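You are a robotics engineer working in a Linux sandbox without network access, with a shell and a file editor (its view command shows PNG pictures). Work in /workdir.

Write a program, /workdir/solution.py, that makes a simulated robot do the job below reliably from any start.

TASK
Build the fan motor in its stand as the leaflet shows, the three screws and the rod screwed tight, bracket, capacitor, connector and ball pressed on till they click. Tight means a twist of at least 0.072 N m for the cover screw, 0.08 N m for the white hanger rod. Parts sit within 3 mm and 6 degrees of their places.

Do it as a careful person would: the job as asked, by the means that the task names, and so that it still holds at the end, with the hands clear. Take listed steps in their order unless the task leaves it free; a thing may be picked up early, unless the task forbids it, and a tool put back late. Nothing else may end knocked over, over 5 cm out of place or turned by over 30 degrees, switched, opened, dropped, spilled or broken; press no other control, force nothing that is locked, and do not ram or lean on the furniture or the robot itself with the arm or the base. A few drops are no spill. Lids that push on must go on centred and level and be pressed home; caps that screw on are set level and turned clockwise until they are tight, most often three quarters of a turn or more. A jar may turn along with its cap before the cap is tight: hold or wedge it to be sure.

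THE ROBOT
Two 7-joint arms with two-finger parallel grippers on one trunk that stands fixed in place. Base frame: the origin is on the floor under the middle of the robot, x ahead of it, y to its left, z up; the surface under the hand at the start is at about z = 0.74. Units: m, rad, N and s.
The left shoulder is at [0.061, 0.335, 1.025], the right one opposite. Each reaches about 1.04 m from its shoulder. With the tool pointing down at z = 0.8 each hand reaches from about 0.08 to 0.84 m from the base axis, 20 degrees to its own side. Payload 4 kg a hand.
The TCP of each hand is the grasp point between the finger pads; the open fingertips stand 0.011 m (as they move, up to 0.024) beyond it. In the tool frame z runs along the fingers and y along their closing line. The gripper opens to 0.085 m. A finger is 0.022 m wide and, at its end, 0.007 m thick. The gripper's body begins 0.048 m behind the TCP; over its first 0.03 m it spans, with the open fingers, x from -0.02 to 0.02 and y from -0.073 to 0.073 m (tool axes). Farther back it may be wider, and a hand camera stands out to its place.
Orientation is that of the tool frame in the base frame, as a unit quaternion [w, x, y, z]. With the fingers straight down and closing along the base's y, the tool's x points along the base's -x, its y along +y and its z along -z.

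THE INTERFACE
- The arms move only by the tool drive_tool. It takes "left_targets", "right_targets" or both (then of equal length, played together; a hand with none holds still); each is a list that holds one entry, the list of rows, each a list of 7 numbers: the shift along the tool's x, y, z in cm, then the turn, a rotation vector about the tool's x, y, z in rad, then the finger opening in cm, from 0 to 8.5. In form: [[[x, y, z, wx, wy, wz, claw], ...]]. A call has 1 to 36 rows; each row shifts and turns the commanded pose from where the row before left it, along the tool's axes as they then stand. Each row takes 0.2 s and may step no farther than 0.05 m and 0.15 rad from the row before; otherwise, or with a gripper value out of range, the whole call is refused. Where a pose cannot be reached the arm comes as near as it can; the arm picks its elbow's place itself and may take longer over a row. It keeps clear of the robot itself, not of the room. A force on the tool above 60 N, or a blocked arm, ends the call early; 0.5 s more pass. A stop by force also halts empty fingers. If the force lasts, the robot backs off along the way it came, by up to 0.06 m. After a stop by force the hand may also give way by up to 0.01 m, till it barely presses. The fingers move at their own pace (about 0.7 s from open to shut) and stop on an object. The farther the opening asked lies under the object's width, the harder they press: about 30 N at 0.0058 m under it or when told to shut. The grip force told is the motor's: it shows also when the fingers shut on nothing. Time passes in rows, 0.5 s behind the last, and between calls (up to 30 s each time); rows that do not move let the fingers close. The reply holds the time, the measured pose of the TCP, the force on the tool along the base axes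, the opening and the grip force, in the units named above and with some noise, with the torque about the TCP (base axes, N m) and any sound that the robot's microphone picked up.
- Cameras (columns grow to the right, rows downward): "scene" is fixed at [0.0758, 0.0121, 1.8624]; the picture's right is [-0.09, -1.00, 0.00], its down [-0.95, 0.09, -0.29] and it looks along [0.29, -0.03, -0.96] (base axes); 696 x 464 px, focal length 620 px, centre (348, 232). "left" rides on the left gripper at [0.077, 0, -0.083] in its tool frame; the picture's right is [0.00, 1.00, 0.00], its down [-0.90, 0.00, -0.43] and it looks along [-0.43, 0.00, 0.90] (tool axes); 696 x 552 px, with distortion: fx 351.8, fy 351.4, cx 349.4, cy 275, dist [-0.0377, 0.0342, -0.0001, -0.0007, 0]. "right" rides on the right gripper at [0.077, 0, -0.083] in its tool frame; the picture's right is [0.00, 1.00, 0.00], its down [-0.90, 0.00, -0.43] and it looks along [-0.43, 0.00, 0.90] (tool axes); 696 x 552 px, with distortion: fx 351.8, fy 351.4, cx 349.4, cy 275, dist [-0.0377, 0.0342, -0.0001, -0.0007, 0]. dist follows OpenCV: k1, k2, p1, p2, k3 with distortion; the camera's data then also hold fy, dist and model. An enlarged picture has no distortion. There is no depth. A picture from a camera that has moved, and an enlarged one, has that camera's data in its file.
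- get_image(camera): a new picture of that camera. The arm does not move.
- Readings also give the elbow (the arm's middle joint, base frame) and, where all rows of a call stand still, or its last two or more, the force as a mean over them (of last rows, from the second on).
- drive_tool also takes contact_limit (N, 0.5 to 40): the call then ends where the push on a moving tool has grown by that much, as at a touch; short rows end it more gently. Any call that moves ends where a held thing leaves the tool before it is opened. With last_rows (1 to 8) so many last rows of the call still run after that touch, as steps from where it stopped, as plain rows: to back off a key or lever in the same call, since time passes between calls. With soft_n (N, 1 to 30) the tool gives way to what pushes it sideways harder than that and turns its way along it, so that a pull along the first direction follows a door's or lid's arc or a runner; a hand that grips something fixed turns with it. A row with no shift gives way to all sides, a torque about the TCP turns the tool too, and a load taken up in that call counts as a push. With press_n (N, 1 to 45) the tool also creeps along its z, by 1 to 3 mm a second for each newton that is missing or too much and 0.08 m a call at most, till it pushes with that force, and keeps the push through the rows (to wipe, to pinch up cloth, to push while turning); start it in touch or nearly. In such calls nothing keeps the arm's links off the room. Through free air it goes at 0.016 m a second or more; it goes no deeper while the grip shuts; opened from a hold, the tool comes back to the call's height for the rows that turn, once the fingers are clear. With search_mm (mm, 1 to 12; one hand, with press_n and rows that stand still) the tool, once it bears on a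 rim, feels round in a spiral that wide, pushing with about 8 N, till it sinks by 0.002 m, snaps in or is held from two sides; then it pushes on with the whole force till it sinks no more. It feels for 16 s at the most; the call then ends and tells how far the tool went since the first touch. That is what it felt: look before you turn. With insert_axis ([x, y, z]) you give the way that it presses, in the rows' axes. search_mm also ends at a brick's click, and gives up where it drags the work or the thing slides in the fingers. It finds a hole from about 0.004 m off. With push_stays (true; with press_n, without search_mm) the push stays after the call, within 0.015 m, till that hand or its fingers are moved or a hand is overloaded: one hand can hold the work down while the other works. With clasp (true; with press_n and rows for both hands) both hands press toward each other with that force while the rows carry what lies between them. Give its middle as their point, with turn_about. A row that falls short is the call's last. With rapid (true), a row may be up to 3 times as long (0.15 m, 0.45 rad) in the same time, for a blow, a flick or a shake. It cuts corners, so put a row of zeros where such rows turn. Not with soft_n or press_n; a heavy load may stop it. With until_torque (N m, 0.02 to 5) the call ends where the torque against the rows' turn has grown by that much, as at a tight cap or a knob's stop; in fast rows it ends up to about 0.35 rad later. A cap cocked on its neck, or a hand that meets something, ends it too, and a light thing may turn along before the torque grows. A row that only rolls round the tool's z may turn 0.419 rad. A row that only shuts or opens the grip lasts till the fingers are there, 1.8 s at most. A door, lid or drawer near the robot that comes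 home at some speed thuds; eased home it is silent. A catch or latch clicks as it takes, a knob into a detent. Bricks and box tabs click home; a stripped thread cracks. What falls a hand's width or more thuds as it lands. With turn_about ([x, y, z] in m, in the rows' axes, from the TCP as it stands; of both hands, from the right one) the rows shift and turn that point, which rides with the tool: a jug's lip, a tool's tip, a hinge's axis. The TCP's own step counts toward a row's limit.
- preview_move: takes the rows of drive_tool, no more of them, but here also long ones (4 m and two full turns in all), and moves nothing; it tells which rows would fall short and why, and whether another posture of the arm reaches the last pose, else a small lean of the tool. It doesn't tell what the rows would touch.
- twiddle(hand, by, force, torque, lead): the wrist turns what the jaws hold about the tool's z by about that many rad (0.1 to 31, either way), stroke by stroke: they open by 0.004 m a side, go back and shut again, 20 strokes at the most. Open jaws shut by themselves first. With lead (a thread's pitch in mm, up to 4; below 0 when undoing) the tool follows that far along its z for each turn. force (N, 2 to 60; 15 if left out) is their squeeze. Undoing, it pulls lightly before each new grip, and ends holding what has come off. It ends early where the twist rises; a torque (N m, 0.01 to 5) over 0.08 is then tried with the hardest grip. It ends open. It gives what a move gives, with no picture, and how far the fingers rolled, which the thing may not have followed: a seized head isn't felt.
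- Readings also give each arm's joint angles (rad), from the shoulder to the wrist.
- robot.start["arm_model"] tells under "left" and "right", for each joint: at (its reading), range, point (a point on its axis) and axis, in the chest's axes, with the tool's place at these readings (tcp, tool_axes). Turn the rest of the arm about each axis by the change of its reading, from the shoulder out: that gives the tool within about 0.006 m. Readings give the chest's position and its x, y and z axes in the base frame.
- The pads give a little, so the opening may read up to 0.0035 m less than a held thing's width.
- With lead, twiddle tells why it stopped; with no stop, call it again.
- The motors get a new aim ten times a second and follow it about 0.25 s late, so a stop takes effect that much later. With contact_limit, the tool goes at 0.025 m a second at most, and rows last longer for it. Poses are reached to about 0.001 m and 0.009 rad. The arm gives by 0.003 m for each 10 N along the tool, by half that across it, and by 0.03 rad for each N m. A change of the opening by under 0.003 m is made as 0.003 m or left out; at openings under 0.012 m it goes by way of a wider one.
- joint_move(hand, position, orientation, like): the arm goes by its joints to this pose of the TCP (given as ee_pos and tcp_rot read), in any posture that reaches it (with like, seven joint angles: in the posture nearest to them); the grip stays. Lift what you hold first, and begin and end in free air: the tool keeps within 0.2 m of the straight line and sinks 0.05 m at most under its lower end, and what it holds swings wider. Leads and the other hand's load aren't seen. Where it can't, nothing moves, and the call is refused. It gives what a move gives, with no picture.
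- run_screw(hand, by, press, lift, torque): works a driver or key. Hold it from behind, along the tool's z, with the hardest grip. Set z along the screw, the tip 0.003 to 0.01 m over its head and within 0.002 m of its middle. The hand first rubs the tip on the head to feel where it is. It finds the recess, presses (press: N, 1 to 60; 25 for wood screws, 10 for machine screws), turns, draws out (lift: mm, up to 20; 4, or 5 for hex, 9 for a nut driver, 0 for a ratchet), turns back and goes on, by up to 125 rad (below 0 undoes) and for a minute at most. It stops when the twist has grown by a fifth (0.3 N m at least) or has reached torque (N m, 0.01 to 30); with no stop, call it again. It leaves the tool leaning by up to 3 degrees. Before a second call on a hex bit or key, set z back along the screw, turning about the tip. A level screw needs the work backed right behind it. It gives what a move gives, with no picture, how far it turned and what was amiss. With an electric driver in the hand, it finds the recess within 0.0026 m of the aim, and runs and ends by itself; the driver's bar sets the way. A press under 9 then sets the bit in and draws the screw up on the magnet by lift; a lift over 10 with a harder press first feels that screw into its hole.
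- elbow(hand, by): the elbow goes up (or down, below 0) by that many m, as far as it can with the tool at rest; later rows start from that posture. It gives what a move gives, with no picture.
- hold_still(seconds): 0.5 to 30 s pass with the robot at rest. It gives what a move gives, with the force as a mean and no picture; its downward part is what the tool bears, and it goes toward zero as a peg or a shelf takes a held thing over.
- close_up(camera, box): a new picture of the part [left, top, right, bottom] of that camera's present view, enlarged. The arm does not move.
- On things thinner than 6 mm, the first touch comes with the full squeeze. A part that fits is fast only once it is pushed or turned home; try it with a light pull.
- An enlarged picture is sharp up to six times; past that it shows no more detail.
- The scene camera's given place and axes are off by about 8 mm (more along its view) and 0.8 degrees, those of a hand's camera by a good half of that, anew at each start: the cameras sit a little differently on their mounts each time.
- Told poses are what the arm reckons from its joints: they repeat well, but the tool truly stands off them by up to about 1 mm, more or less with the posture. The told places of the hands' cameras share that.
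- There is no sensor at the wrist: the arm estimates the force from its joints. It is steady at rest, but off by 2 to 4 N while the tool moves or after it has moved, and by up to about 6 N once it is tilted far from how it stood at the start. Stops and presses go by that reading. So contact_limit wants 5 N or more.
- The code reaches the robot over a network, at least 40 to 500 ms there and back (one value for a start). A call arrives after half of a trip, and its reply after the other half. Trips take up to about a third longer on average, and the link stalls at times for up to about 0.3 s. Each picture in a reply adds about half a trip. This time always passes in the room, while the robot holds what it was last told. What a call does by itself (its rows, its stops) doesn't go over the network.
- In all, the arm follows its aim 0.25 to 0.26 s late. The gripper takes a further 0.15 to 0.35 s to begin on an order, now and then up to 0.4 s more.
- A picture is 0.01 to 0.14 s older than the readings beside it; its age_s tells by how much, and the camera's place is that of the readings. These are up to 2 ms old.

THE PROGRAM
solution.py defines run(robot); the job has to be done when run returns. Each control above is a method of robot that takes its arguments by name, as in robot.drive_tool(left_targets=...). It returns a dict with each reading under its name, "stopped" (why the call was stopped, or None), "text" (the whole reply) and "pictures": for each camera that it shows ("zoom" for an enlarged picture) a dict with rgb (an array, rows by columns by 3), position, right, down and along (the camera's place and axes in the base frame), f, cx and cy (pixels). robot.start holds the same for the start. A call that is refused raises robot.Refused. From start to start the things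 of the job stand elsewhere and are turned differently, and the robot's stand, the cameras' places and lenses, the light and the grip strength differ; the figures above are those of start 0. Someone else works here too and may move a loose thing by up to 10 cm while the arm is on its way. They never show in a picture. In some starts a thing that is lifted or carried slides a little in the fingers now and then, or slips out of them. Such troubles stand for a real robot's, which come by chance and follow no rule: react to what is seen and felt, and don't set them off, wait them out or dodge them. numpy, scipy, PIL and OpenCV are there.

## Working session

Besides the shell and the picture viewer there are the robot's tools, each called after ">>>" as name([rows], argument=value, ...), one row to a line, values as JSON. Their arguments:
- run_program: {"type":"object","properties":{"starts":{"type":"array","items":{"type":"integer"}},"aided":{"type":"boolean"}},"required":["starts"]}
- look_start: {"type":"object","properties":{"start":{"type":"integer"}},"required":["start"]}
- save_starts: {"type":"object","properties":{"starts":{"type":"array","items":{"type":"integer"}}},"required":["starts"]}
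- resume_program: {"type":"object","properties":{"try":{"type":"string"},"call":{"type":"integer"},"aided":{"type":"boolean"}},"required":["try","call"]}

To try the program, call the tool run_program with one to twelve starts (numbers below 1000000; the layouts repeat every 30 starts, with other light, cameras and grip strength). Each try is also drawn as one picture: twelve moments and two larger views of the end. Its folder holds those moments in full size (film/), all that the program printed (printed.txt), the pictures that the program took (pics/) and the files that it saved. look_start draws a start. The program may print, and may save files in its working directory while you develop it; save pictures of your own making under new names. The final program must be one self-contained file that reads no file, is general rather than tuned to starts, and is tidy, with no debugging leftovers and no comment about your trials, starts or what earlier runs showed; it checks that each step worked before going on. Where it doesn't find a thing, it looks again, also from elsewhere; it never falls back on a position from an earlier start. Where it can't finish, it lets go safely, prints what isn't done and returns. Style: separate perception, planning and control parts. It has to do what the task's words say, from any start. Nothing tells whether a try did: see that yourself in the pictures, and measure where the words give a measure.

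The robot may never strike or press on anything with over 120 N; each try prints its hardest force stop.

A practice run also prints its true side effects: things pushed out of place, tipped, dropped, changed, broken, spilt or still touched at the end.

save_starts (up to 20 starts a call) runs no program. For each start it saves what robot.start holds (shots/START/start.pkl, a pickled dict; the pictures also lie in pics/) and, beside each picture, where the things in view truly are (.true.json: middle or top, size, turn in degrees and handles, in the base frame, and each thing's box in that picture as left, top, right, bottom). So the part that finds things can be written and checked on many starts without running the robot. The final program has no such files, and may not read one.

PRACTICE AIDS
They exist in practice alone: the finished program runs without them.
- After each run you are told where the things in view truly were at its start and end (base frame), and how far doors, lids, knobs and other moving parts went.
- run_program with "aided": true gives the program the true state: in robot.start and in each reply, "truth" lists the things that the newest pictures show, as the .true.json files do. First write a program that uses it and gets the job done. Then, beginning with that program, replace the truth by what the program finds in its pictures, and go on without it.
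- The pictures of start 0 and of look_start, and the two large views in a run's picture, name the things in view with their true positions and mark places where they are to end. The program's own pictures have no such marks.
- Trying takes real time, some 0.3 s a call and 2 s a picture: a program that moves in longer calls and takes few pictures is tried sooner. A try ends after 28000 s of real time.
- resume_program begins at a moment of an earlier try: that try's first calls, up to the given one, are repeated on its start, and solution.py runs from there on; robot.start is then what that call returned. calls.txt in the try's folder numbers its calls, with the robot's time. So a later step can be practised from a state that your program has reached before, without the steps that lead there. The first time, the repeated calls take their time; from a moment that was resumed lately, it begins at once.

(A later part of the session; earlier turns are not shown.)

```bash
cd /workdir; sed -n 660,900p src/g_job.py; cat dev/harness.py dev/mk.sh dev/off.py dev/plain.py dev/ev.py dev/dry.py
```

```text
        hand = self.fetch(step)
        self.link.snapped = False
        height = self.put_in(hand, step)
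        if step.finish == 'snap':
            self.press(hand, (20, 30))
        self.scene.built[step.name] = Thing(step.shape, seat_of(step, self.scene), float(height < step.entry * MM))
        self.let_go(hand)

    def recover(self, step):
        """Gets both hands free after something has failed, and finds what has been lost. A part that has
        slipped right over its seat may have fallen into place."""
        if any(hand.load for hand in self.hands):
            self.link.act('hold_still', seconds=1.5)
        for hand in self.hands:
            dropped = hand.load and not hand.holds(hand.load.width) and hand.carried
            if dropped:
                hand.load, seat = None, seat_of(step, self.scene)
                if length((dropped.pose.p - seat.p)[:2]) < 5 * MM:
                    self.scene.built[step.name] = Thing(step.shape, seat, 0)
                else:
                    self.lost.append(dropped)
            if not hand.load and hand.opening > hand.claw + 2 * MM:
                hand.set_claw(hand.opening + 8 * MM)
            if dropped:
                hand.back_off(0.04)
        for hand in self.hands:
            if hand.load:
                self.lay_down(hand, step)
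        while self.lost:
            thing = self.lost.pop()
            self.search(thing.shape, thing.middle)

    def work(self, step):
        finish = {'snap': self.snap_home, 'square': self.square_cover,
                  'tighten screw': self.tighten_screw, 'tighten rod': self.tighten_rod}
        self.recover(step)
        if step.name == 'screw 1' and self.setbacks % 3 == 2:
            self.square_cover(self.done[-1])
        if step.name not in self.scene.built:
            self.place(step)
        if step.finish:
            finish[step.finish](step)
        if step.shape not in (SCREW, UPPER_COVER):
            self.inspect(step)

    def persist(self, name, action, most):
        """Tries an action till it works out."""
        for setbacks in range(most):
            self.setbacks = setbacks
            try:
                return action()
            except (Failure, ValueError, IndexError, cv2.error) as failure:
                print(f'{name}: {failure}')
        raise Failure(f'giving up at the {name}')

    def build(self):
        self.persist('first look', self.set_up, 3)
        for step in self.steps:
            self.link.snapped = False
            self.persist(step.name, functools.partial(self.work, step), 16)
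            self.done.append(step)

    def withdraw(self):
        """Sets down what is still held, and takes both hands clear."""
        for hand in self.hands:
            with contextlib.suppress(Failure):
                if hand.load:
                    self.sink(hand, hand.aim.shifted(Z * (self.scene.bench - hand.carried.skin[:, 2].min())))
                    self.let_go(hand)
            with contextlib.suppress(Failure):
                self.park(hand)


def run(robot):
    job = Job(robot)
    try:
        job.build()
    except Failure as failure:
        print(f'{failure}; not done: {", ".join(step.name for step in job.steps if step not in job.done)}')
    job.withdraw()


# ---------------- development harness (not part of the final program) ----------------
import pickle, time, traceback, os, glob
np.set_printoptions(precision=1, suppress=True, linewidth=200)
DEV = dict(skip=[], until=None)
#OPTIONS
class Spy:
    def __init__(s, robot): s.r = robot; s.start = robot.start; s.Refused = robot.Refused; s.truth = None; s.calls = 0; s.clock = robot.start.get('clock', 0); s.hist = []
    def __getattr__(s, n):
        def f(**k):
            s.calls += 1
            r = getattr(s.r, n)(**k)
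            if r.get('truth'): s.truth = r['truth']['things'] if isinstance(r['truth'], dict) else r['truth']
            s.clock = r.get('clock', s.clock)
            if n != 'close_up': pickle.dump((s.calls, n, k, {x: y for x, y in r.items() if x.startswith(('left', 'right'))}), JOINTS); JOINTS.flush()
            extra = [l for l in r['text'].split('\n') if l.startswith('heard')]
            if r.get('stopped') and 'as much as was asked' not in r['stopped']: extra.append(r['stopped'][:170])
            if n == 'twiddle': extra += [l for l in r['text'].split('\n') if l.startswith(('fingers rolled', 'strokes', 'stopped'))]
            if n == 'elbow': extra.append('elbow')
            if extra: log('!!', n, extra)
            return r
        return f
SPY = None; LOG = open('log.txt', 'w'); PICS = []
def log(*a):
    LOG.write('%4d %5.0f ' % (SPY.calls, SPY.clock) + ' '.join(('%.2f' % x if isinstance(x, (float, np.floating)) else str(x)) for x in a) + '\n'); LOG.flush()
class V(np.ndarray):
    def __str__(s): return '(' + ' '.join('%.1f' % x for x in np.ravel(s)) + ')'
    __format__ = lambda s, f: str(s)
def mm(p): return np.round(np.asarray(p) * 1e3, 1).view(V)
def deg(p): return 'tilt %.1f yaw %.1f' % (p.tilt / DEG, p.yaw / DEG)
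REC = open('rec.pkl', 'wb'); JOINTS = open('joints.pkl', 'wb')
def overlay(tag, view, *things):
    pickle.dump(dict(tag=tag, at=SPY.calls, call=view.call, camera=(view.camera.p, view.camera.R), white=view.white, things=[(s.name, p.p, p.R) for s, p in things], blinds=[(t.shape.name, t.pose.p, t.pose.R, getattr(t.shape, 'opening', 0)) for t in view.blinds], truth=SPY.truth), REC); REC.flush()
    im = np.ascontiguousarray(view.rgb[:, :, ::-1]).astype(np.uint8)
    for (shape, pose), col in zip(things, [(0, 0, 255), (0, 255, 0), (255, 0, 0)] * 9):
        for u in view.project(view.outline(shape, pose)[0]): cv2.circle(im, (int(np.clip(u[0], -999, 2999) * 16), int(np.clip(u[1], -999, 2999) * 16)), 14, col, -1, cv2.LINE_AA, 4)
    cv2.putText(im, '%d %s' % (SPY.calls, tag), (4, 24), 0, 0.8, (0, 255, 255), 2)
    os.makedirs('ov', exist_ok=True); PICS.append(0); cv2.imwrite('ov/%04d_%03d_%s.jpg' % (SPY.calls, len(PICS), tag.replace(' ', '_')), im)
def truth_of(thing):
    key = thing.shape.name.split()[-1]
    c = [o for o in SPY.truth or [] if key in o['name']]
    if not c: return ''
    o = min(c, key=lambda o: np.linalg.norm(np.array(o['centre']) - thing.middle))
    return 'truth d%s t%s y%s' % (mm(thing.middle - o['centre']), o['tilt'], o['yaw'])
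def after(owner, name, hook):
    d = owner if isinstance(owner, dict) else None
    old = d[name] if d else getattr(owner, name)
    def new(*a, **k):
        r = old(*a, **k)
        try: hook(r, *a, **k)
        except Exception: log('hook', name, traceback.format_exc()[-300:])
        return r
    d.__setitem__(name, new) if d else setattr(owner, name, new)
G = globals(); LAST = {}
after(G, 'gripper_shape', lambda r, o: setattr(r, 'opening', o))
after(Job, 'look_twice', lambda r, *a: LAST.update(views=r))
def _cal(r, job, hand): log('calibrated', hand.name, mm(hand.camera_error.p), mm(turn_vector(hand.camera_error.R)), 'motor', mm(job.scene.motor.p), deg(job.scene.motor), 'bias', mm(hand.bias), 'miss', LAST['miss'] * 1e3, 'n', LAST['n'], 'white', hand.white * 100)
after(G, 'calibrate', lambda r, v, *a: LAST.update(miss=r[2], n=len(v)))
after(Job, 'calibrate', _cal)
def _rec(r, views, shapes, *a):
    log('recognised', len(r), 'of', len(shapes), ' '.join('%s %.2f %d,%d;' % (t.shape.name, t.quality, *(t.middle[:2] * 1e3)) for t in r))
    if len(r) < len(shapes) or len(shapes) < 3:
        for v in views[:8]: v.explain([]); overlay('survey', v, *[(t.shape, t.pose) for t in r])
after(G, 'recognise', _rec)
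def _ex(r, job, hand, thing):
    log('examined', hand.name, thing.shape.name, 'q', r[0].quality, mm(r[0].middle), deg(r[0].pose), 'moved', mm(r[0].middle - thing.middle), truth_of(r[0]))
    for v in LAST['views']: overlay('examine', v, (thing.shape, r[0].pose))
after(Job, 'examine', _ex)
def _cg(r, job, hands, thing, *a):
    g = r[0]
    if not g: return log('no grasp')
    c = thing.footing.inv() @ g.tool
    log('grasp', r[1], g.hand.name, 'in footing', mm(c.p), 'lean %.0f' % (angle_between(c.axis, -Z) / DEG), 'tilt %.0f' % (angle_between(g.tool.axis, -Z) / DEG), 'roll %.0f' % (g.hand.arm.roll(g.tool) / DEG), 'open', mm(g.opening))
after(Job, 'choose_grasp', _cg)
def _fit(r, shape, pose, views, reach=0, leeway=None, axes=None):
    if sys._getframe(2).f_code.co_name == 'pick':
        log('hover', mm(r.p - pose.p), 'edge', views[0].edge_score(shape, r)[0]); overlay('hover', views[0], (shape, r))
    if sys._getframe(2).f_code.co_name == 'fitted' and sys._getframe(3).f_code.co_name == 'inspect': LAST['seen'] = r
import sys
after(G, 'fit', _fit)
after(Job, 'pick', lambda r, job, g, t: log('picked', 'opening', mm(g.hand.opening), 'in hand', mm(g.hand.load.pose.p), 'grip', float(g.hand.reading('gripper_force'))))
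after(Job, 'sink', lambda r, job, h, d: log('  sank', h.name, 'left', mm(r), 'at', mm(h.pose.p), 'F', h.reading('force')))
after(Hand, 'picture', lambda r, *a: setattr(r, 'call', SPY.calls))
def _mv(r, h, *a, **k):
    if DEV.get('moves'): log('    moved', h.name, mm(h.aim.p), 'res', mm(h.pose.p - h.aim.p), mm(turn_vector(h.pose.R @ h.aim.R.T)))
after(Hand, 'move', _mv); after(Hand, 'feel', _mv); after(Hand, 'swing_to', _mv)
def _hp(r, thing, tool, views):
    LAST['hviews'] = views; LAST['hedges'] = [round(float(v.edge_score(thing.shape, r)[0]), 2) for v in views]
after(G, 'held_pose', _hp)
_regard = Job.regard
def regard(job, hand):
    old = hand.load.pose; before = hand.carried; r = _regard(job, hand); new = hand.load.pose; s = LAST['spot']; V = LAST['hviews']
    log('  regard', hand.load.shape.name, 'shift', mm(new @ hand.load.shape.middle - old @ hand.load.shape.middle), 'turn %.1f' % (turn_vector(new.R @ old.R.T)[1] / DEG), 'edges', LAST['hedges'],
        'spot', mm((s.middle - before.middle) @ hand.pose.R), (turn_vector(s.pose.R @ before.pose.R.T) @ hand.pose.R / DEG).view(globals()['V']), 'q', float(s.quality),
        'eye %s' % ('%.0f' % (wrap(bearing_of(V[1].camera.p - before.middle) - lean_and_bearing(hand.pose)[1]) / DEG) if len(V) > 1 else None), truth_of(hand.carried))
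    for v in V: overlay('regard', v, (hand.load.shape, hand.carried.pose)); 
    pickle.dump(dict(tag='held', at=SPY.calls, tool=(hand.pose.p, hand.pose.R), before=(before.shape.name, before.pose.p, before.pose.R)), REC)
    return r
Job.regard = regard
_rem = Job.remeasure
def remeasure(job, name, views, *a, **k):
    old = job.scene.built[name]; _rem(job, name, views, *a, **k); new = job.scene.built[name]
    if sys._getframe(1).f_code.co_name != 'inspect': log('  remeasured', name, mm(new.pose.p - old.pose.p), deg(new.pose), 'edges', [round(float(v.edge_score(new.shape, new.pose)[0]), 2) for v in views])
    for v in views: overlay('mate ' + name, v, (new.shape, new.pose))
Job.remeasure = remeasure
def _spot(r, shape, guess, views, *a):
    LAST['spot'] = r
    if sys._getframe(2).f_code.co_name == 'held_pose': return
    log('  spotted', mm(r.pose.p - guess.p), turn_vector(r.pose.R @ guess.R.T) / DEG, [round(float(v.edge_score(shape, r.pose)[0]), 2) for v in views], truth_of(r))
    for v in views: overlay('spot', v, (shape, r.pose))
after(G, 'spot', _spot)
after(Job, 'lower', lambda r, *a: log('  over seat', mm(r)))
after(Job, 'lay_down', lambda r, job, *a: log('laid down', mm(job.scene.loose[-1].middle), deg(job.scene.loose[-1].pose)))
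after(Hand, 'follow', lambda r, h, g, *a: r or log('  MISSED aim', h.name, mm(g.p), mm(h.pose.p - g.p), h.reading('joint angles')))
after(Hand, 'push', lambda r, h, f, s=(): log('  pushed', f, len(s) and (mm(s[1]), mm(s[-1])), mm(h.pose.p), 'F', h.reading('force'), h.link.snapped))
after(Job, 'gauge', lambda r, job, step, *a: log('  gauged', mm(r)))
def peek(h):
    if not DEV.get('peek'): return ''
    h.picture(h.pose @ (Z * 0.024), 0.03); c = [o for o in SPY.truth or [] if o['name'] in ('cover screw', 'white hanger rod')]
    return [(o['centre'], o['yaw']) for o in c if length(np.array(o['centre'][:2]) - h.pose.p[:2]) < 0.015]
after(Hand, 'twiddle', lambda r, h, *a: log('  twiddled', r, a, mm(h.pose.p), 'bearing %.0f' % (lean_and_bearing(h.pose)[1] / DEG), mm(h.opening), peek(h)))
after(Job, 'nip_screw', lambda r, job, h, *a: log('  nipped', r, peek(h)))
def _lk(r, s, a, b): log('  likeness', float(r)); overlay('head', a, (SCREW, s)); overlay('head', b)
after(G, 'likeness', _lk)
after(Job, 'wind_screw', lambda r, job, h, t, f, l, turns: log('  wound', turns, 'first %.0f last %.0f' % (f / DEG, l / DEG), peek(h)))
after(Job, 'drag', lambda r, job, *a: log('dragged', mm(job.scene.loose[-1].middle)))
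after(Hand, 'swing_to', lambda r, h, *a: log('  swung', h.name, mm(h.pose.p), h.reading('joint angles')))
after(Job, 'pass_over', lambda r, *a: log('passed; in hand', mm(r.load.pose.p), 'opening', mm(r.opening)))
def _ins(r, job, step):
    t = job.scene.built[step.name]; V = LAST['views']; s = fit(step.shape, t.pose, V, 2 * MM); e = lambda p: [round(float(v.edge_score(step.shape, p)[0]), 2) for v in V]
    log('inspect', step.name, 'miss', mm(t.pose.p - seat_of(step, job.scene).p), e(t.pose), 'free', mm(s.p - t.pose.p), 'tilt %.1f' % (s.tilt / DEG), e(s), 'yaw %.1f' % (t.pose.yaw / DEG), truth_of(t))
after(Job, 'inspect', _ins)
_print = print
def print(*a): log('PRINT', *a, '' if isinstance(sys.exc_info()[1], Failure) else traceback.format_exc()); _print(*a)
SHAPES = {s.name: s for s in list(G.values()) if isinstance(s, Shape)}
def freeze(job):
    th = lambda t: (t.shape.name, t.pose.p, t.pose.R, t.quality)
    sc = job.scene
    return dict(motor=(sc.motor.p, sc.motor.R), loose=[th(t) for t in sc.loose], fixtures=[th(t) for t in sc.fixtures], built={k: th(t) for k, t in sc.built.items()},
                hands=[(h.bias, h.camera_error.p, h.camera_error.R, h.white, h.aim.p, h.aim.R, h.claw) for h in job.hands], calls=SPY.calls, start={k: (v if k != 'pictures' else {n: dict(p, rgb=p['rgb'][:, :, :1] * 0) for n, p in v.items()}) for k, v in SPY.start.items()}, readings={k: v for k, v in job.link.readings.items() if k != 'pictures'})
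def thaw(job, d):
    th = lambda x: Thing(SHAPES[x[0]], Pose(x[1], x[2]), x[3]); sc = job.scene
    job.note_motor(Pose(*d['motor'])); sc.loose = [th(x) for x in d['loose']]; sc.fixtures = [th(x) for x in d['fixtures']]; sc.built = {k: th(x) for k, x in d['built'].items()}
    job.link.readings = d['readings']
    for h, x in zip(job.hands, d['hands']): h.bias = x[0]; h.camera_error = Pose(x[1], x[2]); h.white = x[3]; h.aim = Pose(x[4], x[5]); h.claw = x[6]
    if abs(NOW['clock'] - d['readings']['clock']) > 2:
        job.link.readings = NOW
        for h in job.hands: h.aim = h.pose; h.claw = h.opening
_work, _set_up, _run = Job.work, Job.set_up, run
STATE = None
def work(job, step):
    if STATE and step.name in STATE['built']: return
    if DEV['until'] == step.name: raise KeyboardInterrupt
    if job.setbacks: return _work(job, step)
    pickle.dump(freeze(job), open('state_%04d.pkl' % SPY.calls, 'wb'))
    log('=====', step.name, 'cpu %.0f' % time.process_time(), time.strftime('%H:%M'))
    return _work(job, step)
def set_up(job):
    if STATE: thaw(job, STATE); DEV.get('test', lambda job: 0)(job)
    else: _set_up(job)
Job.work, Job.set_up = work, set_up
def run(robot):
    global SPY, STATE, NOW
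    SPY = Spy(robot); NOW = robot.start
    if robot.start.get('clock', 0) > 1:
        best = None
        for f in glob.glob('/workdir/runs/*_start%s/state_*.pkl' % os.getcwd().split('start')[-1].split('_')[0]):
            d = pickle.load(open(f, 'rb')); e = abs(d['readings']['clock'] - robot.start['clock']) + 1e4 * (d['readings']['clock'] > robot.start['clock'] + 2) + 1e6 * (DEV.get('run', '') not in f) + 1e1 * np.abs(np.array(d['readings']['left_ee_pos']) - robot.start['left_ee_pos']).max()
            if best is None or e < best[0]: best = (e, f, d)
        STATE = best[2]; SPY.start = STATE['start']; SPY.calls = STATE['calls']; log('resumed', best[:2])
    try: _run(SPY)
    except KeyboardInterrupt: pass
    except Exception: log(traceback.format_exc()); _print(traceback.format_exc()[-600:])
    log('end cpu %.0f' % time.process_time())
#!/bin/bash
# usage: mk.sh ['python options']
cd /workdir; cat src/*.py > /tmp/sol.py; python3 - "$1" <<'P'
import sys
open('/workdir/solution.py','w').write(open('/tmp/sol.py').read()+open('/workdir/dev/harness.py').read().replace('#OPTIONS',sys.argv[1]))
P
python3 -m pyflakes solution.py 2>/dev/null | head; python3 -c "import ast;ast.parse(open('/workdir/solution.py').read())"
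# offline job from a saved state
exec(open('/workdir/dev/lib.py').read())
for f in sorted(glob.glob('/workdir/src/[f-z]_*.py')): exec(compile(open(f).read(),f,'exec'))
def load(path):
    d=pickle.load(open(path,'rb'))
    class R: start=d['start']; Refused=Exception
    job=Job(R()); th=lambda x: Thing(SHAPES[x[0]],Pose(x[1],x[2]),x[3]); sc=job.scene
    job.note_motor(Pose(*d['motor'])); sc.loose=[th(x) for x in d['loose']]; sc.fixtures=[th(x) for x in d['fixtures']]; sc.built={k:th(x) for k,x in d['built'].items()}
    job.link.readings=d['readings']
    for h,x in zip(job.hands,d['hands']): h.bias=x[0]; h.camera_error=Pose(x[1],x[2]); h.white=x[3]; h.aim=Pose(x[4],x[5]); h.claw=x[6]
    return job
from jl import joints as _joints
@functools.lru_cache(None)
def _J(run): return list(_joints(run))
def job_at(run,call):
    st=[f for f in sorted(glob.glob(f'/workdir/runs/{run}/state_*.pkl')) if int(f[-8:-4])<=call] or sorted(glob.glob(f'/workdir/runs/{run}/state_*.pkl'))[:1]
    return load(st[-1])
def raw_view(run,call,job):
    base=picfile(run,call); p=json.load(open(base+'.json')); p['rgb']=np.array(Image.open(base+'.png').convert('RGB'))
    job.link.readings=[r for c,n,k,r in _J(run) if c<call and 'left_ee_pos' in r][-1]
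    h=min(job.hands,key=lambda h: length((h.pose@CAMERA_ON_TOOL).p-p['position']))
    p['position']=np.array(p['position'])+h.bias
    return View(p,h.camera_error,h.white,[h.body])
# views of a run without harness: cameras calibrated again from its first pictures
exec(open('/workdir/dev/lib.py').read())
def pic(run,c):
    base=picfile(run,c); p=json.load(open(base+'.json')); p['rgb']=np.array(Image.open(base+'.png').convert('RGB')); return p
@functools.lru_cache(None)
def cameras(run):
    cs=sorted(picfiles(run)); stand=find_stand(View(pic(run,cs[0])),.74); out={}; groups=[[]]
    for a,b in zip(cs[:14],cs[1:14]):
        if b-a>7 and len(groups[-1])>=4: groups.append([])
        groups[-1].append(b)
    for h,g in zip(('left','right'),groups):
        S=[(v,find_stand(v,.74,(stand.p,.025))) for v in (View(pic(run,c)) for c in g[:4])]; S=[s for s in S if s[1]]
        e,m,_=calibrate(S,.781); out[h]=(e,white_of(S),m)
    return out
def view(run,c,h): e,w,_=cameras(run)[h]; return View(pic(run,c),e,w)
# survey evaluation: python3 dev/ev.py part nparts
exec(open('/workdir/dev/lib.py').read())
import collections
def truth_things(s,extra=()):
    T=[]
    def add(o):
        if not any(t['name']==o['name'] and np.linalg.norm(np.array(t['centre'])-o['centre'])<0.01 for t in T): T.append(o)
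    for o in extra: add(o)
    for f in glob.glob(f'/workdir/shots/{s}/pics/*.true.json'):
        d=json.load(open(f))
        for o in (d['things'] if isinstance(d,dict) else d): add(o)
    return T
def cases():
    for g in sorted(glob.glob('/workdir/runs/02[01]_*/data.pkl')):
        s=int(g.split('start')[1].split('/')[0])
        if s in(23,26,28): continue
        def make(g=g,s=s):
            d=pickle.load(open(g,'rb')); C=cams(s,d)
            V=[View(d[k],*C[h],[gripper(Pose(*d[k]['tool']),d[k]['opening'])]) for h in('right','left') for k in d if k.startswith('tile'+h)]
            return V,Pose(d['org']+[.0178,.007,.781]),truth_things(s,d['things'])
        yield g.split('/')[-2],make
    for st in sorted(glob.glob('/workdir/runs/0*/state_00[5-7]?.pkl')):
        run=st.split('/')[-2]
        if run[:3] in('022','024','025') and run!='025_start2': continue
        def make(st=st,run=run):
            d=pickle.load(open(st,'rb')); calls=[c for c in sorted(picfiles(run)) if c<=d['calls']][-8:]; V=[]
            for k,c in enumerate(calls):
                h=d['hands'][1 if k<4 else 0]; base=picfile(run,c)
                p=json.load(open(base+'.json')); p['rgb']=np.array(Image.open(base+'.png').convert('RGB')); p['position']=np.array(p['position'])+h[0]
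                v=View(p,Pose(h[1],h[2]),h[3]); v.hands=[gripper(v.told@CAMERA_ON_TOOL.inv(),0.06)]; V.append(v)
            return V,Pose(*d['motor']),truth_things(int(run.split('start')[1])%30)
        yield run,make
if __name__=='__main__':
    part,n=int(sys.argv[1]),int(sys.argv[2]); ims=[]; Q=collections.defaultdict(list); cv2.setNumThreads(1)
    for k,(name,make) in enumerate(cases()):
        if k%n!=part or (len(sys.argv)>3 and not any(name.endswith(a) for a in sys.argv[3:])): continue
        V,motor,T=make(); t0=time.process_time(); org=motor.p-[.0178,.007,.781]
        found=recognise(V,[s.shape for s in leaflet_steps()]+[STRIP,DRIVER],motor,[Thing(LOWER_COVER,motor)])
        out=[]
        for o in T:
            sh=NAMES.get(o['name']); c=np.array(o['centre'])
            if sh is None or sh is DRIVER: continue
            if sh is UPPER_COVER: c=c-[.01,0,0]
            m=[t for t in found if t.shape is sh and np.linalg.norm((t.middle-c)[:2])<0.012]
            if m: Q[sh.name].append(m[0].quality); m[0].ok=True
            else:
                out.append(f'MISS {sh.name} {np.round((c-org)*1e3)} t{o["tilt"]}')
                v=min(V,key=lambda v:np.abs((v.project(c)-v.size/2)/v.size).max()); v.explain([]); ims.append(draw(v,sh,Pose(c-sh.middle),crop=2,txt=f'{name[9:]} miss {sh.name}'))
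        for t in found:
            r=t.middle-org
            if t.shape is STRIP and length(r[:2]-[-.112,-.183])<.005 or t.shape is DRIVER and length(r[:2]-[-.055,-.257])<.015: Q[t.shape.name].append(t.quality)
            elif not hasattr(t,'ok'):
                out.append(f'FALSE {t.shape.name} {np.round(r*1e3)} {t.quality:.2f}')
                v=min(V,key=lambda v:np.abs((v.project(t.middle)-v.size/2)/v.size).max()); v.explain([]); ims.append(draw(v,t.shape,t.pose,crop=2,txt=f'{name[9:]} false {t.shape.name}'))
        out+=[f'NO {s.name}' for s in(STRIP,DRIVER) if not any(t.shape is s for t in found)]
        print(name,'%.0fs'%(time.process_time()-t0),'; '.join(out),flush=True)
    for k,v in Q.items(): print(k,np.sort(v)[:4],'med %.2f'%np.median(v),end=' | ')
    import resource; print('rss',resource.getrusage(resource.RUSAGE_SELF).ru_maxrss//1000)
    if ims: montage(ims[:18],6,f'/tmp/m{part+1}.png')
# dry run with mock perception: python3 dev/dry.py part nparts [names]
exec(open('/workdir/dev/off.py').read())
import os,traceback
src=open('/workdir/dev/ev.py').read().split("if __name__")[0].split('\n',2)[2]; exec(src)
cv2.setNumThreads(1)
def scenes():
    os.makedirs('/workdir/dev/scenes',exist_ok=True)
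    for name,make in cases():
        def get(name=name,make=make):
            f=f'/workdir/dev/scenes/{name}.pkl'
            if not os.path.exists(f):
                V,motor,T=make(); bench=motor.p[2]-RIM_HEIGHT
                found=recognise(V,[s.shape for s in leaflet_steps()]+[STRIP,DRIVER],motor,[Thing(LOWER_COVER,motor)]); out=[]
                for t in found:
                    v=min(V,key=lambda v:np.abs((v.project(t.middle)-v.size/2)/v.size).max()); v.explain([]); g=Ground(v,t.middle,bench)
                    out.append((t.shape.name,t.pose.p,t.pose.R,t.quality,g.__dict__))
                pickle.dump((motor.p,motor.R,out),open(f,'wb'))
            return pickle.load(open(f,'rb'))
        yield name,get
START=pickle.load(open('/workdir/runs/029_start5/state_0588.pkl','rb'))['start']
class Fake:
    start=START; Refused=KeyError
    def hold_still(s,**k): return dict(START,text='')
    def joint_move(s,**k): say('[SWING]'); return dict(START,text='')
OUT=[]
def say(*a): OUT.append(' '.join(map(str,a)))
Hand.pose=property(lambda h:getattr(h,'aim',Pose())); Hand.opening=property(lambda h:h.load.width if getattr(h,'load',None) else getattr(h,'claw',.06))
def jts(h):
    a=h.arm; q=np.array([-a.side*bearing_of(a.wrist(h.aim)),.5,0,1.6,0,1.1,-a.side*a.roll(h.aim)])
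    for _ in range(12): q+=a.towards(h.aim,q,np.arange(7)!=2)[0]
    return q
def play(h,poses,rest=0,**o):
    h.rows=getattr(h,'rows',0)+len(poses)+3
    for g in poses:
        if isinstance(g,Pose): h.aim=g
        else: h.claw=g
    if isinstance(g:=poses[-1] if len(poses) else None,Pose) and not h.arm.spans(g): say('[beyond %s %s]'%(h.name,(g.p*1e3).round()))
    return False
Hand.twisted=False; Hand.reading=(lambda old:lambda h,w:old(h,w) if w!='joint angles' or not hasattr(h,'aim') else jts(h))(Hand.reading); Hand.swing_to=lambda h,g:(say('[SWING]'),setattr(h,'aim',g)); Hand.play=play; Hand.raise_elbow=lambda h:None; Linkage.leg=lambda a,j,p:len(p); Hand.holds=lambda h,w:True; Hand.push=lambda h,*a:setattr(h.link,'snapped',True); Hand.twiddle=lambda *a:True
class FV:
    hands=[]
    def explain(s,t): pass
    def edge_score(s,*a): return [1]
Hand.picture=lambda *a:FV()
def fit(shape,pose,*a): return pose
def held_pose(thing,tool,views):
    if len(views)<2: say('[ONE VIEW %s %s %s %s]'%(thing.shape.name,(tool.p*1e3).round(),tool.axis.round(1),LASTF))
    return thing.pose
def spot(shape,guess,*a): return Thing(shape,guess)
def looks_seated(*a): return True
def turned_round(t,v,s): return upright(t.pose.p,JOB[0].scene.motor.yaw+0.01)
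JOB=[0]
def screw_head(s,v): return s
def likeness(*a): return 1
Job.nip_screw=(lambda old:lambda *a:old(*a) or True)(Job.nip_screw)
def examine(job,hand,thing):
    job.look_twice(hand,thing,open_side(thing,job.scene.near(thing.middle,0.05,but=thing),hand.arm.azimuth(thing.middle)+int(os.environ.get('WISH',0)))); return thing,getattr(thing,'ground',Level(job.scene.bench+BOARD_HEIGHT))
Job.examine=examine
def sink(job,hand,goal):
    who=sys._getframe(1).f_code.co_name
    left={'lower':8,'gauge':8,'lay_down':12}.get(who,0)*MM
    if who=='pick' and sys._getframe(1).f_locals['beyond']: left=3*MM
    hand.feel(goal.shifted(Z*left)); return left
Job.sink=sink
_cg=Job.choose_grasp
def cg(job,hands,thing,*a):
    g,p=_cg(job,hands,thing,*a)
    if not g: say('NOGRASP'); return g,p
    c=thing.footing.inv()@g.tool; lean=angle_between(c.axis,-Z)/DEG
    if (p!='work' and not (thing.shape is SCREW and p=='pass')) or g.opening-g.width<.013: say('%s:%s %s l%.0f o%.0f;'%(thing.shape.name,p,g.hand.name[0],lean,(g.opening-g.width)*1e3))
    return g,p
Job.choose_grasp=cg
_psl=plan_side_look
def plan_side_look(arm,outline,things,part,holder,ha):
    t=_psl(arm,outline,things,part,holder,ha); eye=t@CAMERA_ON_TOOL.p
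    e=part.pose@part.shape.outline(part.pose.inv()@eye)[:,:3]
    SIDE.append((part.shape.name,holder.hides(e,eye).mean(),angle_between(eye-part.middle,holder.pose@CAMERA_ON_TOOL.p-part.middle)/DEG)); return t
SIDE=[]
_pm=plan_meeting
def plan_meeting(g,t,sc,*a):
    r=_pm(g,t,sc,*a)
    if r and g.load.shape is not SCREW:
        tk=r[0]@g.load.pose@r[1]; say('<%.0f/%.0f z%.0f>'%(angle_between(r[0].axis,-Z)/DEG,angle_between(tk.axis,-Z)/DEG,tk.p[2]*1e3))
    return r
class Failure(Exception):
    def __init__(s,m): LASTF[:]=[m]; super().__init__(m)
LASTF=[]
_p=print
def print(*a): say('!!',*a)
def make_job(get):
    p,R,things=get(); job=Job(Fake()); job.note_motor(Pose(p,R))
    for h in job.hands: h.aim=h.home; h.claw=.06
    job.scene.fixtures=[Thing(LEAFLET,job.scene.motor@Pose([0.195,0.078,-RIM_HEIGHT]))]
    for n,q,R,ql,g in things:
        if n=='screw' and q[2]<p[2]-.035 and abs(q[1]-p[1]+.125)<.02: q=q+[.002,0,.008]
        t=Thing(SHAPES[n],Pose(q,R),ql); t.ground=Ground.__new__(Ground); t.ground.__dict__=g; job.note([t])
    JOB[0]=job
    if os.environ.get('FLIP'):
        rng=np.random.default_rng(int(p[0]*1e4))
        for k,t in enumerate(job.scene.loose):
            if t.shape in OVERTURNED_HOLDS: job.scene.loose[k]=Thing(t.shape,upright([*t.middle[:2],job.scene.bench+BOARD_HEIGHT],rng.uniform(0,7) if t.shape is not BRACKET else t.pose.yaw)@t.shape.lies[-1])
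    job.set_up=lambda:None
    job.search=lambda *a:None
    return job
if __name__=='__main__':
    part,n=int(sys.argv[1]),int(sys.argv[2])
    for k,(name,get) in enumerate(scenes()):
        if k%n!=part or (len(sys.argv)>3 and not any(name.endswith(a) for a in sys.argv[3:])): continue
        job=make_job(get); t0=time.process_time(); OUT.clear(); job.persist=lambda name,a,most:Job.persist(job,name,a,2)
        try: job.build(); job.withdraw()
        except Failure as f: say('FAILED',f)
        except Exception: say(traceback.format_exc()[-200:].replace('\n',' '))
        _p(name,'%.0fs rows %d'%(time.process_time()-t0,sum(h.rows for h in job.hands)),' '.join(OUT),flush=True)
    for s in dict.fromkeys(x[0] for x in SIDE):
        a=np.array([x[1:] for x in SIDE if x[0]==s]); _p(s,'hidden %.2f/%.2f angle %.0f/%.0f'%(np.median(a[:,0]),a[:,0].max(),np.median(a[:,1]),a[:,1].min()),end=' | ')
```

```bash
cd /workdir; cat dev/lib.py; cat /tmp/t11.py; echo ------; cat /tmp/t12.py; ls runs | cut -c1-3 | sort | uniq -c | tail -12
```

```text
import glob,pickle,sys,time
for f in sorted(glob.glob('/workdir/src/[a-e]_*.py')): exec(compile(open(f).read(),f,'exec'))
sys.path.insert(0,'/workdir/dev')
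from show import montage
np.set_printoptions(precision=2,suppress=True,linewidth=170)
def draw(v,shape,pose,im=None,col=(0,0,255),crop=None,txt=''):
    im=np.ascontiguousarray(v.rgb[:,:,::-1]).astype(np.uint8) if im is None else im
    P,_=v.outline(shape,pose)
    for u in v.project(P): cv2.circle(im,(int(u[0]*16),int(u[1]*16)),16,col,-1,cv2.LINE_AA,4)
    if crop:
        c=v.project(pose@shape.middle); h=max(40,shape.size*crop/v.pixel_size(pose.p))
        s=200/h; im=cv2.warpAffine(im,np.array([[s,0,200-s*c[0]],[0,s,200-s*c[1]]]),(400,400))
    cv2.putText(im,txt,(4,20),0,0.6,(0,255,255),2)
    return im
def datasets():
    return {int(g.split('start')[1].split('/')[0]):pickle.load(open(g,'rb')) for g in sorted(glob.glob('/workdir/runs/02[01]_*/data.pkl'))}
CAL=pickle.load(open('/workdir/dev/cal.pkl','rb')) if glob.glob('/workdir/dev/cal.pkl') else {}
NAMES={'ball bearing':BEARING,'rotor ring':RING,'wound stator':STATOR,'brass spacer':SPACER,'upper motor cover':UPPER_COVER,'black collar':COLLAR,'white bell cover':BELL,'cover screw':SCREW,'clip bracket':BRACKET,'black box capacitor':CAPACITOR,'blue connector':CONNECTOR,'white hanger rod':ROD,'black hanger ball':BALL,'yellow screwdriver':DRIVER}
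def cams(s,d):
    out={}
    for h in ('left','right'):
        e=Pose(*CAL[s,h]); v=View(d['cal'+h+'0'],e)
        w=np.median(sample(v.rgb,v.project(d['org']+[.0178,.007,.781]+band(0,65.5))[None])[0],0); out[h]=(e,w/w[1])
    return out
def bbox_mid(t):
    P=t.pose@t.shape.skin; return t.middle
import json
from PIL import Image
SHAPES={s.name:s for s in list(globals().values()) if isinstance(s,Shape)}
def records(run,tag=''):
    f=open(f'/workdir/runs/{run}/rec.pkl','rb'); out=[]
    while True:
        try: r=pickle.load(f)
        except EOFError: break
        r['run']=run
        if r['tag'].startswith(tag): out.append(r)
    return out
@functools.lru_cache(None)
def picfiles(run):
    calls=[int(l.split()[0]) for l in open(f'/workdir/runs/{run}/calls.txt') if 'close_up' in l]
    fs=sorted(glob.glob(f'/workdir/runs/{run}/pics/*_zoom.json'),key=lambda f:int(f.split('/')[-1].split('_')[0]))
    return dict(zip(calls[::-1],[f[:-5] for f in fs[::-1]]))
def picfile(run,call): return picfiles(run)[call]
def view_of(r,off=None):
    base=picfile(r['run'],r['call'])
    p=json.load(open(base+'.json')); p['rgb']=np.array(Image.open(base+'.png').convert('RGB'))
    bl=[Thing(gripper_shape(o) if n=='gripper' else SHAPES[n],Pose(q,R)) for n,q,R,o in r['blinds']]
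    v=View(p,Pose(),r['white'],[b for b in bl if b.shape.name=='gripper']); v.camera=Pose(*r['camera']); v.explain([b for b in bl if b.shape.name!='gripper'])
    return v,[Thing(SHAPES[n],Pose(q,R)) for n,q,R in r['things']]
exec(open('/workdir/dev/plain.py').read())
run='039_start125'; ims=[]
src=open('/workdir/src/d_perception.py').read(); a=src.index('def turned_to_its_contacts'); b=src.index('class Ground')
exec(src[a:b].replace("    pose = max((","    print('   ',[(p.axis.round(1),round(float(contacts(p)),3)) for p in (thing.pose.turned(turn(thing.pose.R[:, 0] * k * np.pi / 2), thing.middle) for k in range(4))]); pose = max(("))
for cs,h in (((752,755),'right'),((780,783),'right'),((947,950),'left'),((965,968),'left'),((986,989),'left'),((1051,1055),'left'),((1068,1071),'right')):
    V=[view(run,c,h) for c in cs]; v=V[0]
    mid=v.ground(v.size[None]/2,.748)[0]
    S=[settle(CONNECTOR,q,V,.74) for lie in CONNECTOR.lies for q in sightings(v,CONNECTOR,.748,1,(mid,.04),[lie])]
    t=finest(S); print(cs,[(s.stance,round(float(s.quality),2)) for s in S]); r=turned_to_its_contacts(t,V)
    for v in V: ims.append(draw(v,CONNECTOR,r.pose,crop=1.5,txt=f'{cs} {r.stance}'))
while len(ims)%6: ims.append(ims[0]*0)
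cv2.imwrite('/tmp/m.png',cv2.resize(np.vstack([np.hstack(ims[i:i+6]) for i in range(0,len(ims),6)]),None,fx=.6,fy=.6))
------
exec(open('/workdir/dev/off.py').read())
import re
def test(thing,view,side):
    face = spots(np.arange(-13, 13, 0.25), [8*side], np.linspace(3, 23, 100))
    patch=sample(view.rgb[..., 1], view.project(thing.pose @ face)).reshape(-1, 100)
    ink = patch.std(0)
    rows = np.flatnonzero(ink > 0.5 * ink.max())
    return np.diff(rows, append=0).argmax()/len(rows),patch,ink
ims=[]
for f in sorted(glob.glob('/workdir/runs/03[2-8]_*/log.txt')):
    run=f.split('/')[-2]
    for l in open(f):
        m=re.search(r'^ *(\d+) .*examined (\w+) capacitor q ([\d.]+) \((.*?)\) tilt 0.0 yaw ([\d.-]+)',l)
        if not m: continue
        c=int(m.group(1)); 
        try:
            job=job_at(run,c); cs=[k for k in sorted(picfiles(run)) if k<=c][-2:]; V=[raw_view(run,k,job) for k in cs]
        except Exception as e: print(run,e); continue
        t=Thing(CAPACITOR,upright(np.array([float(x) for x in m.group(4).split()])*MM-Z*.013,float(m.group(5))*DEG))
        fac=unit(V[1].camera.p-t.middle)@t.pose.R[:,1]
        if abs(fac)<.25: continue
        r,patch,ink=test(t,V[1],np.sign(fac)); print(run,c,'facing %.2f split %.2f ink %.1f'%(fac,r,ink.max()),end=' | ')
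        im=np.uint8(np.clip(patch.T[::-1]*200/np.percentile(patch,99),0,255)); ims.append(cv2.copyMakeBorder(im,2,2,2,2,0,value=255))
while len(ims)%12: ims.append(ims[0]*0)
cv2.imwrite('/tmp/m.png',np.vstack([np.hstack(ims[i:i+12]) for i in range(0,len(ims),12)]))
      1 028
     12 029
      4 030
     10 031
     10 032
      1 033
      1 034
      1 035
     12 036
     12 037
     12 038
     12 039
```

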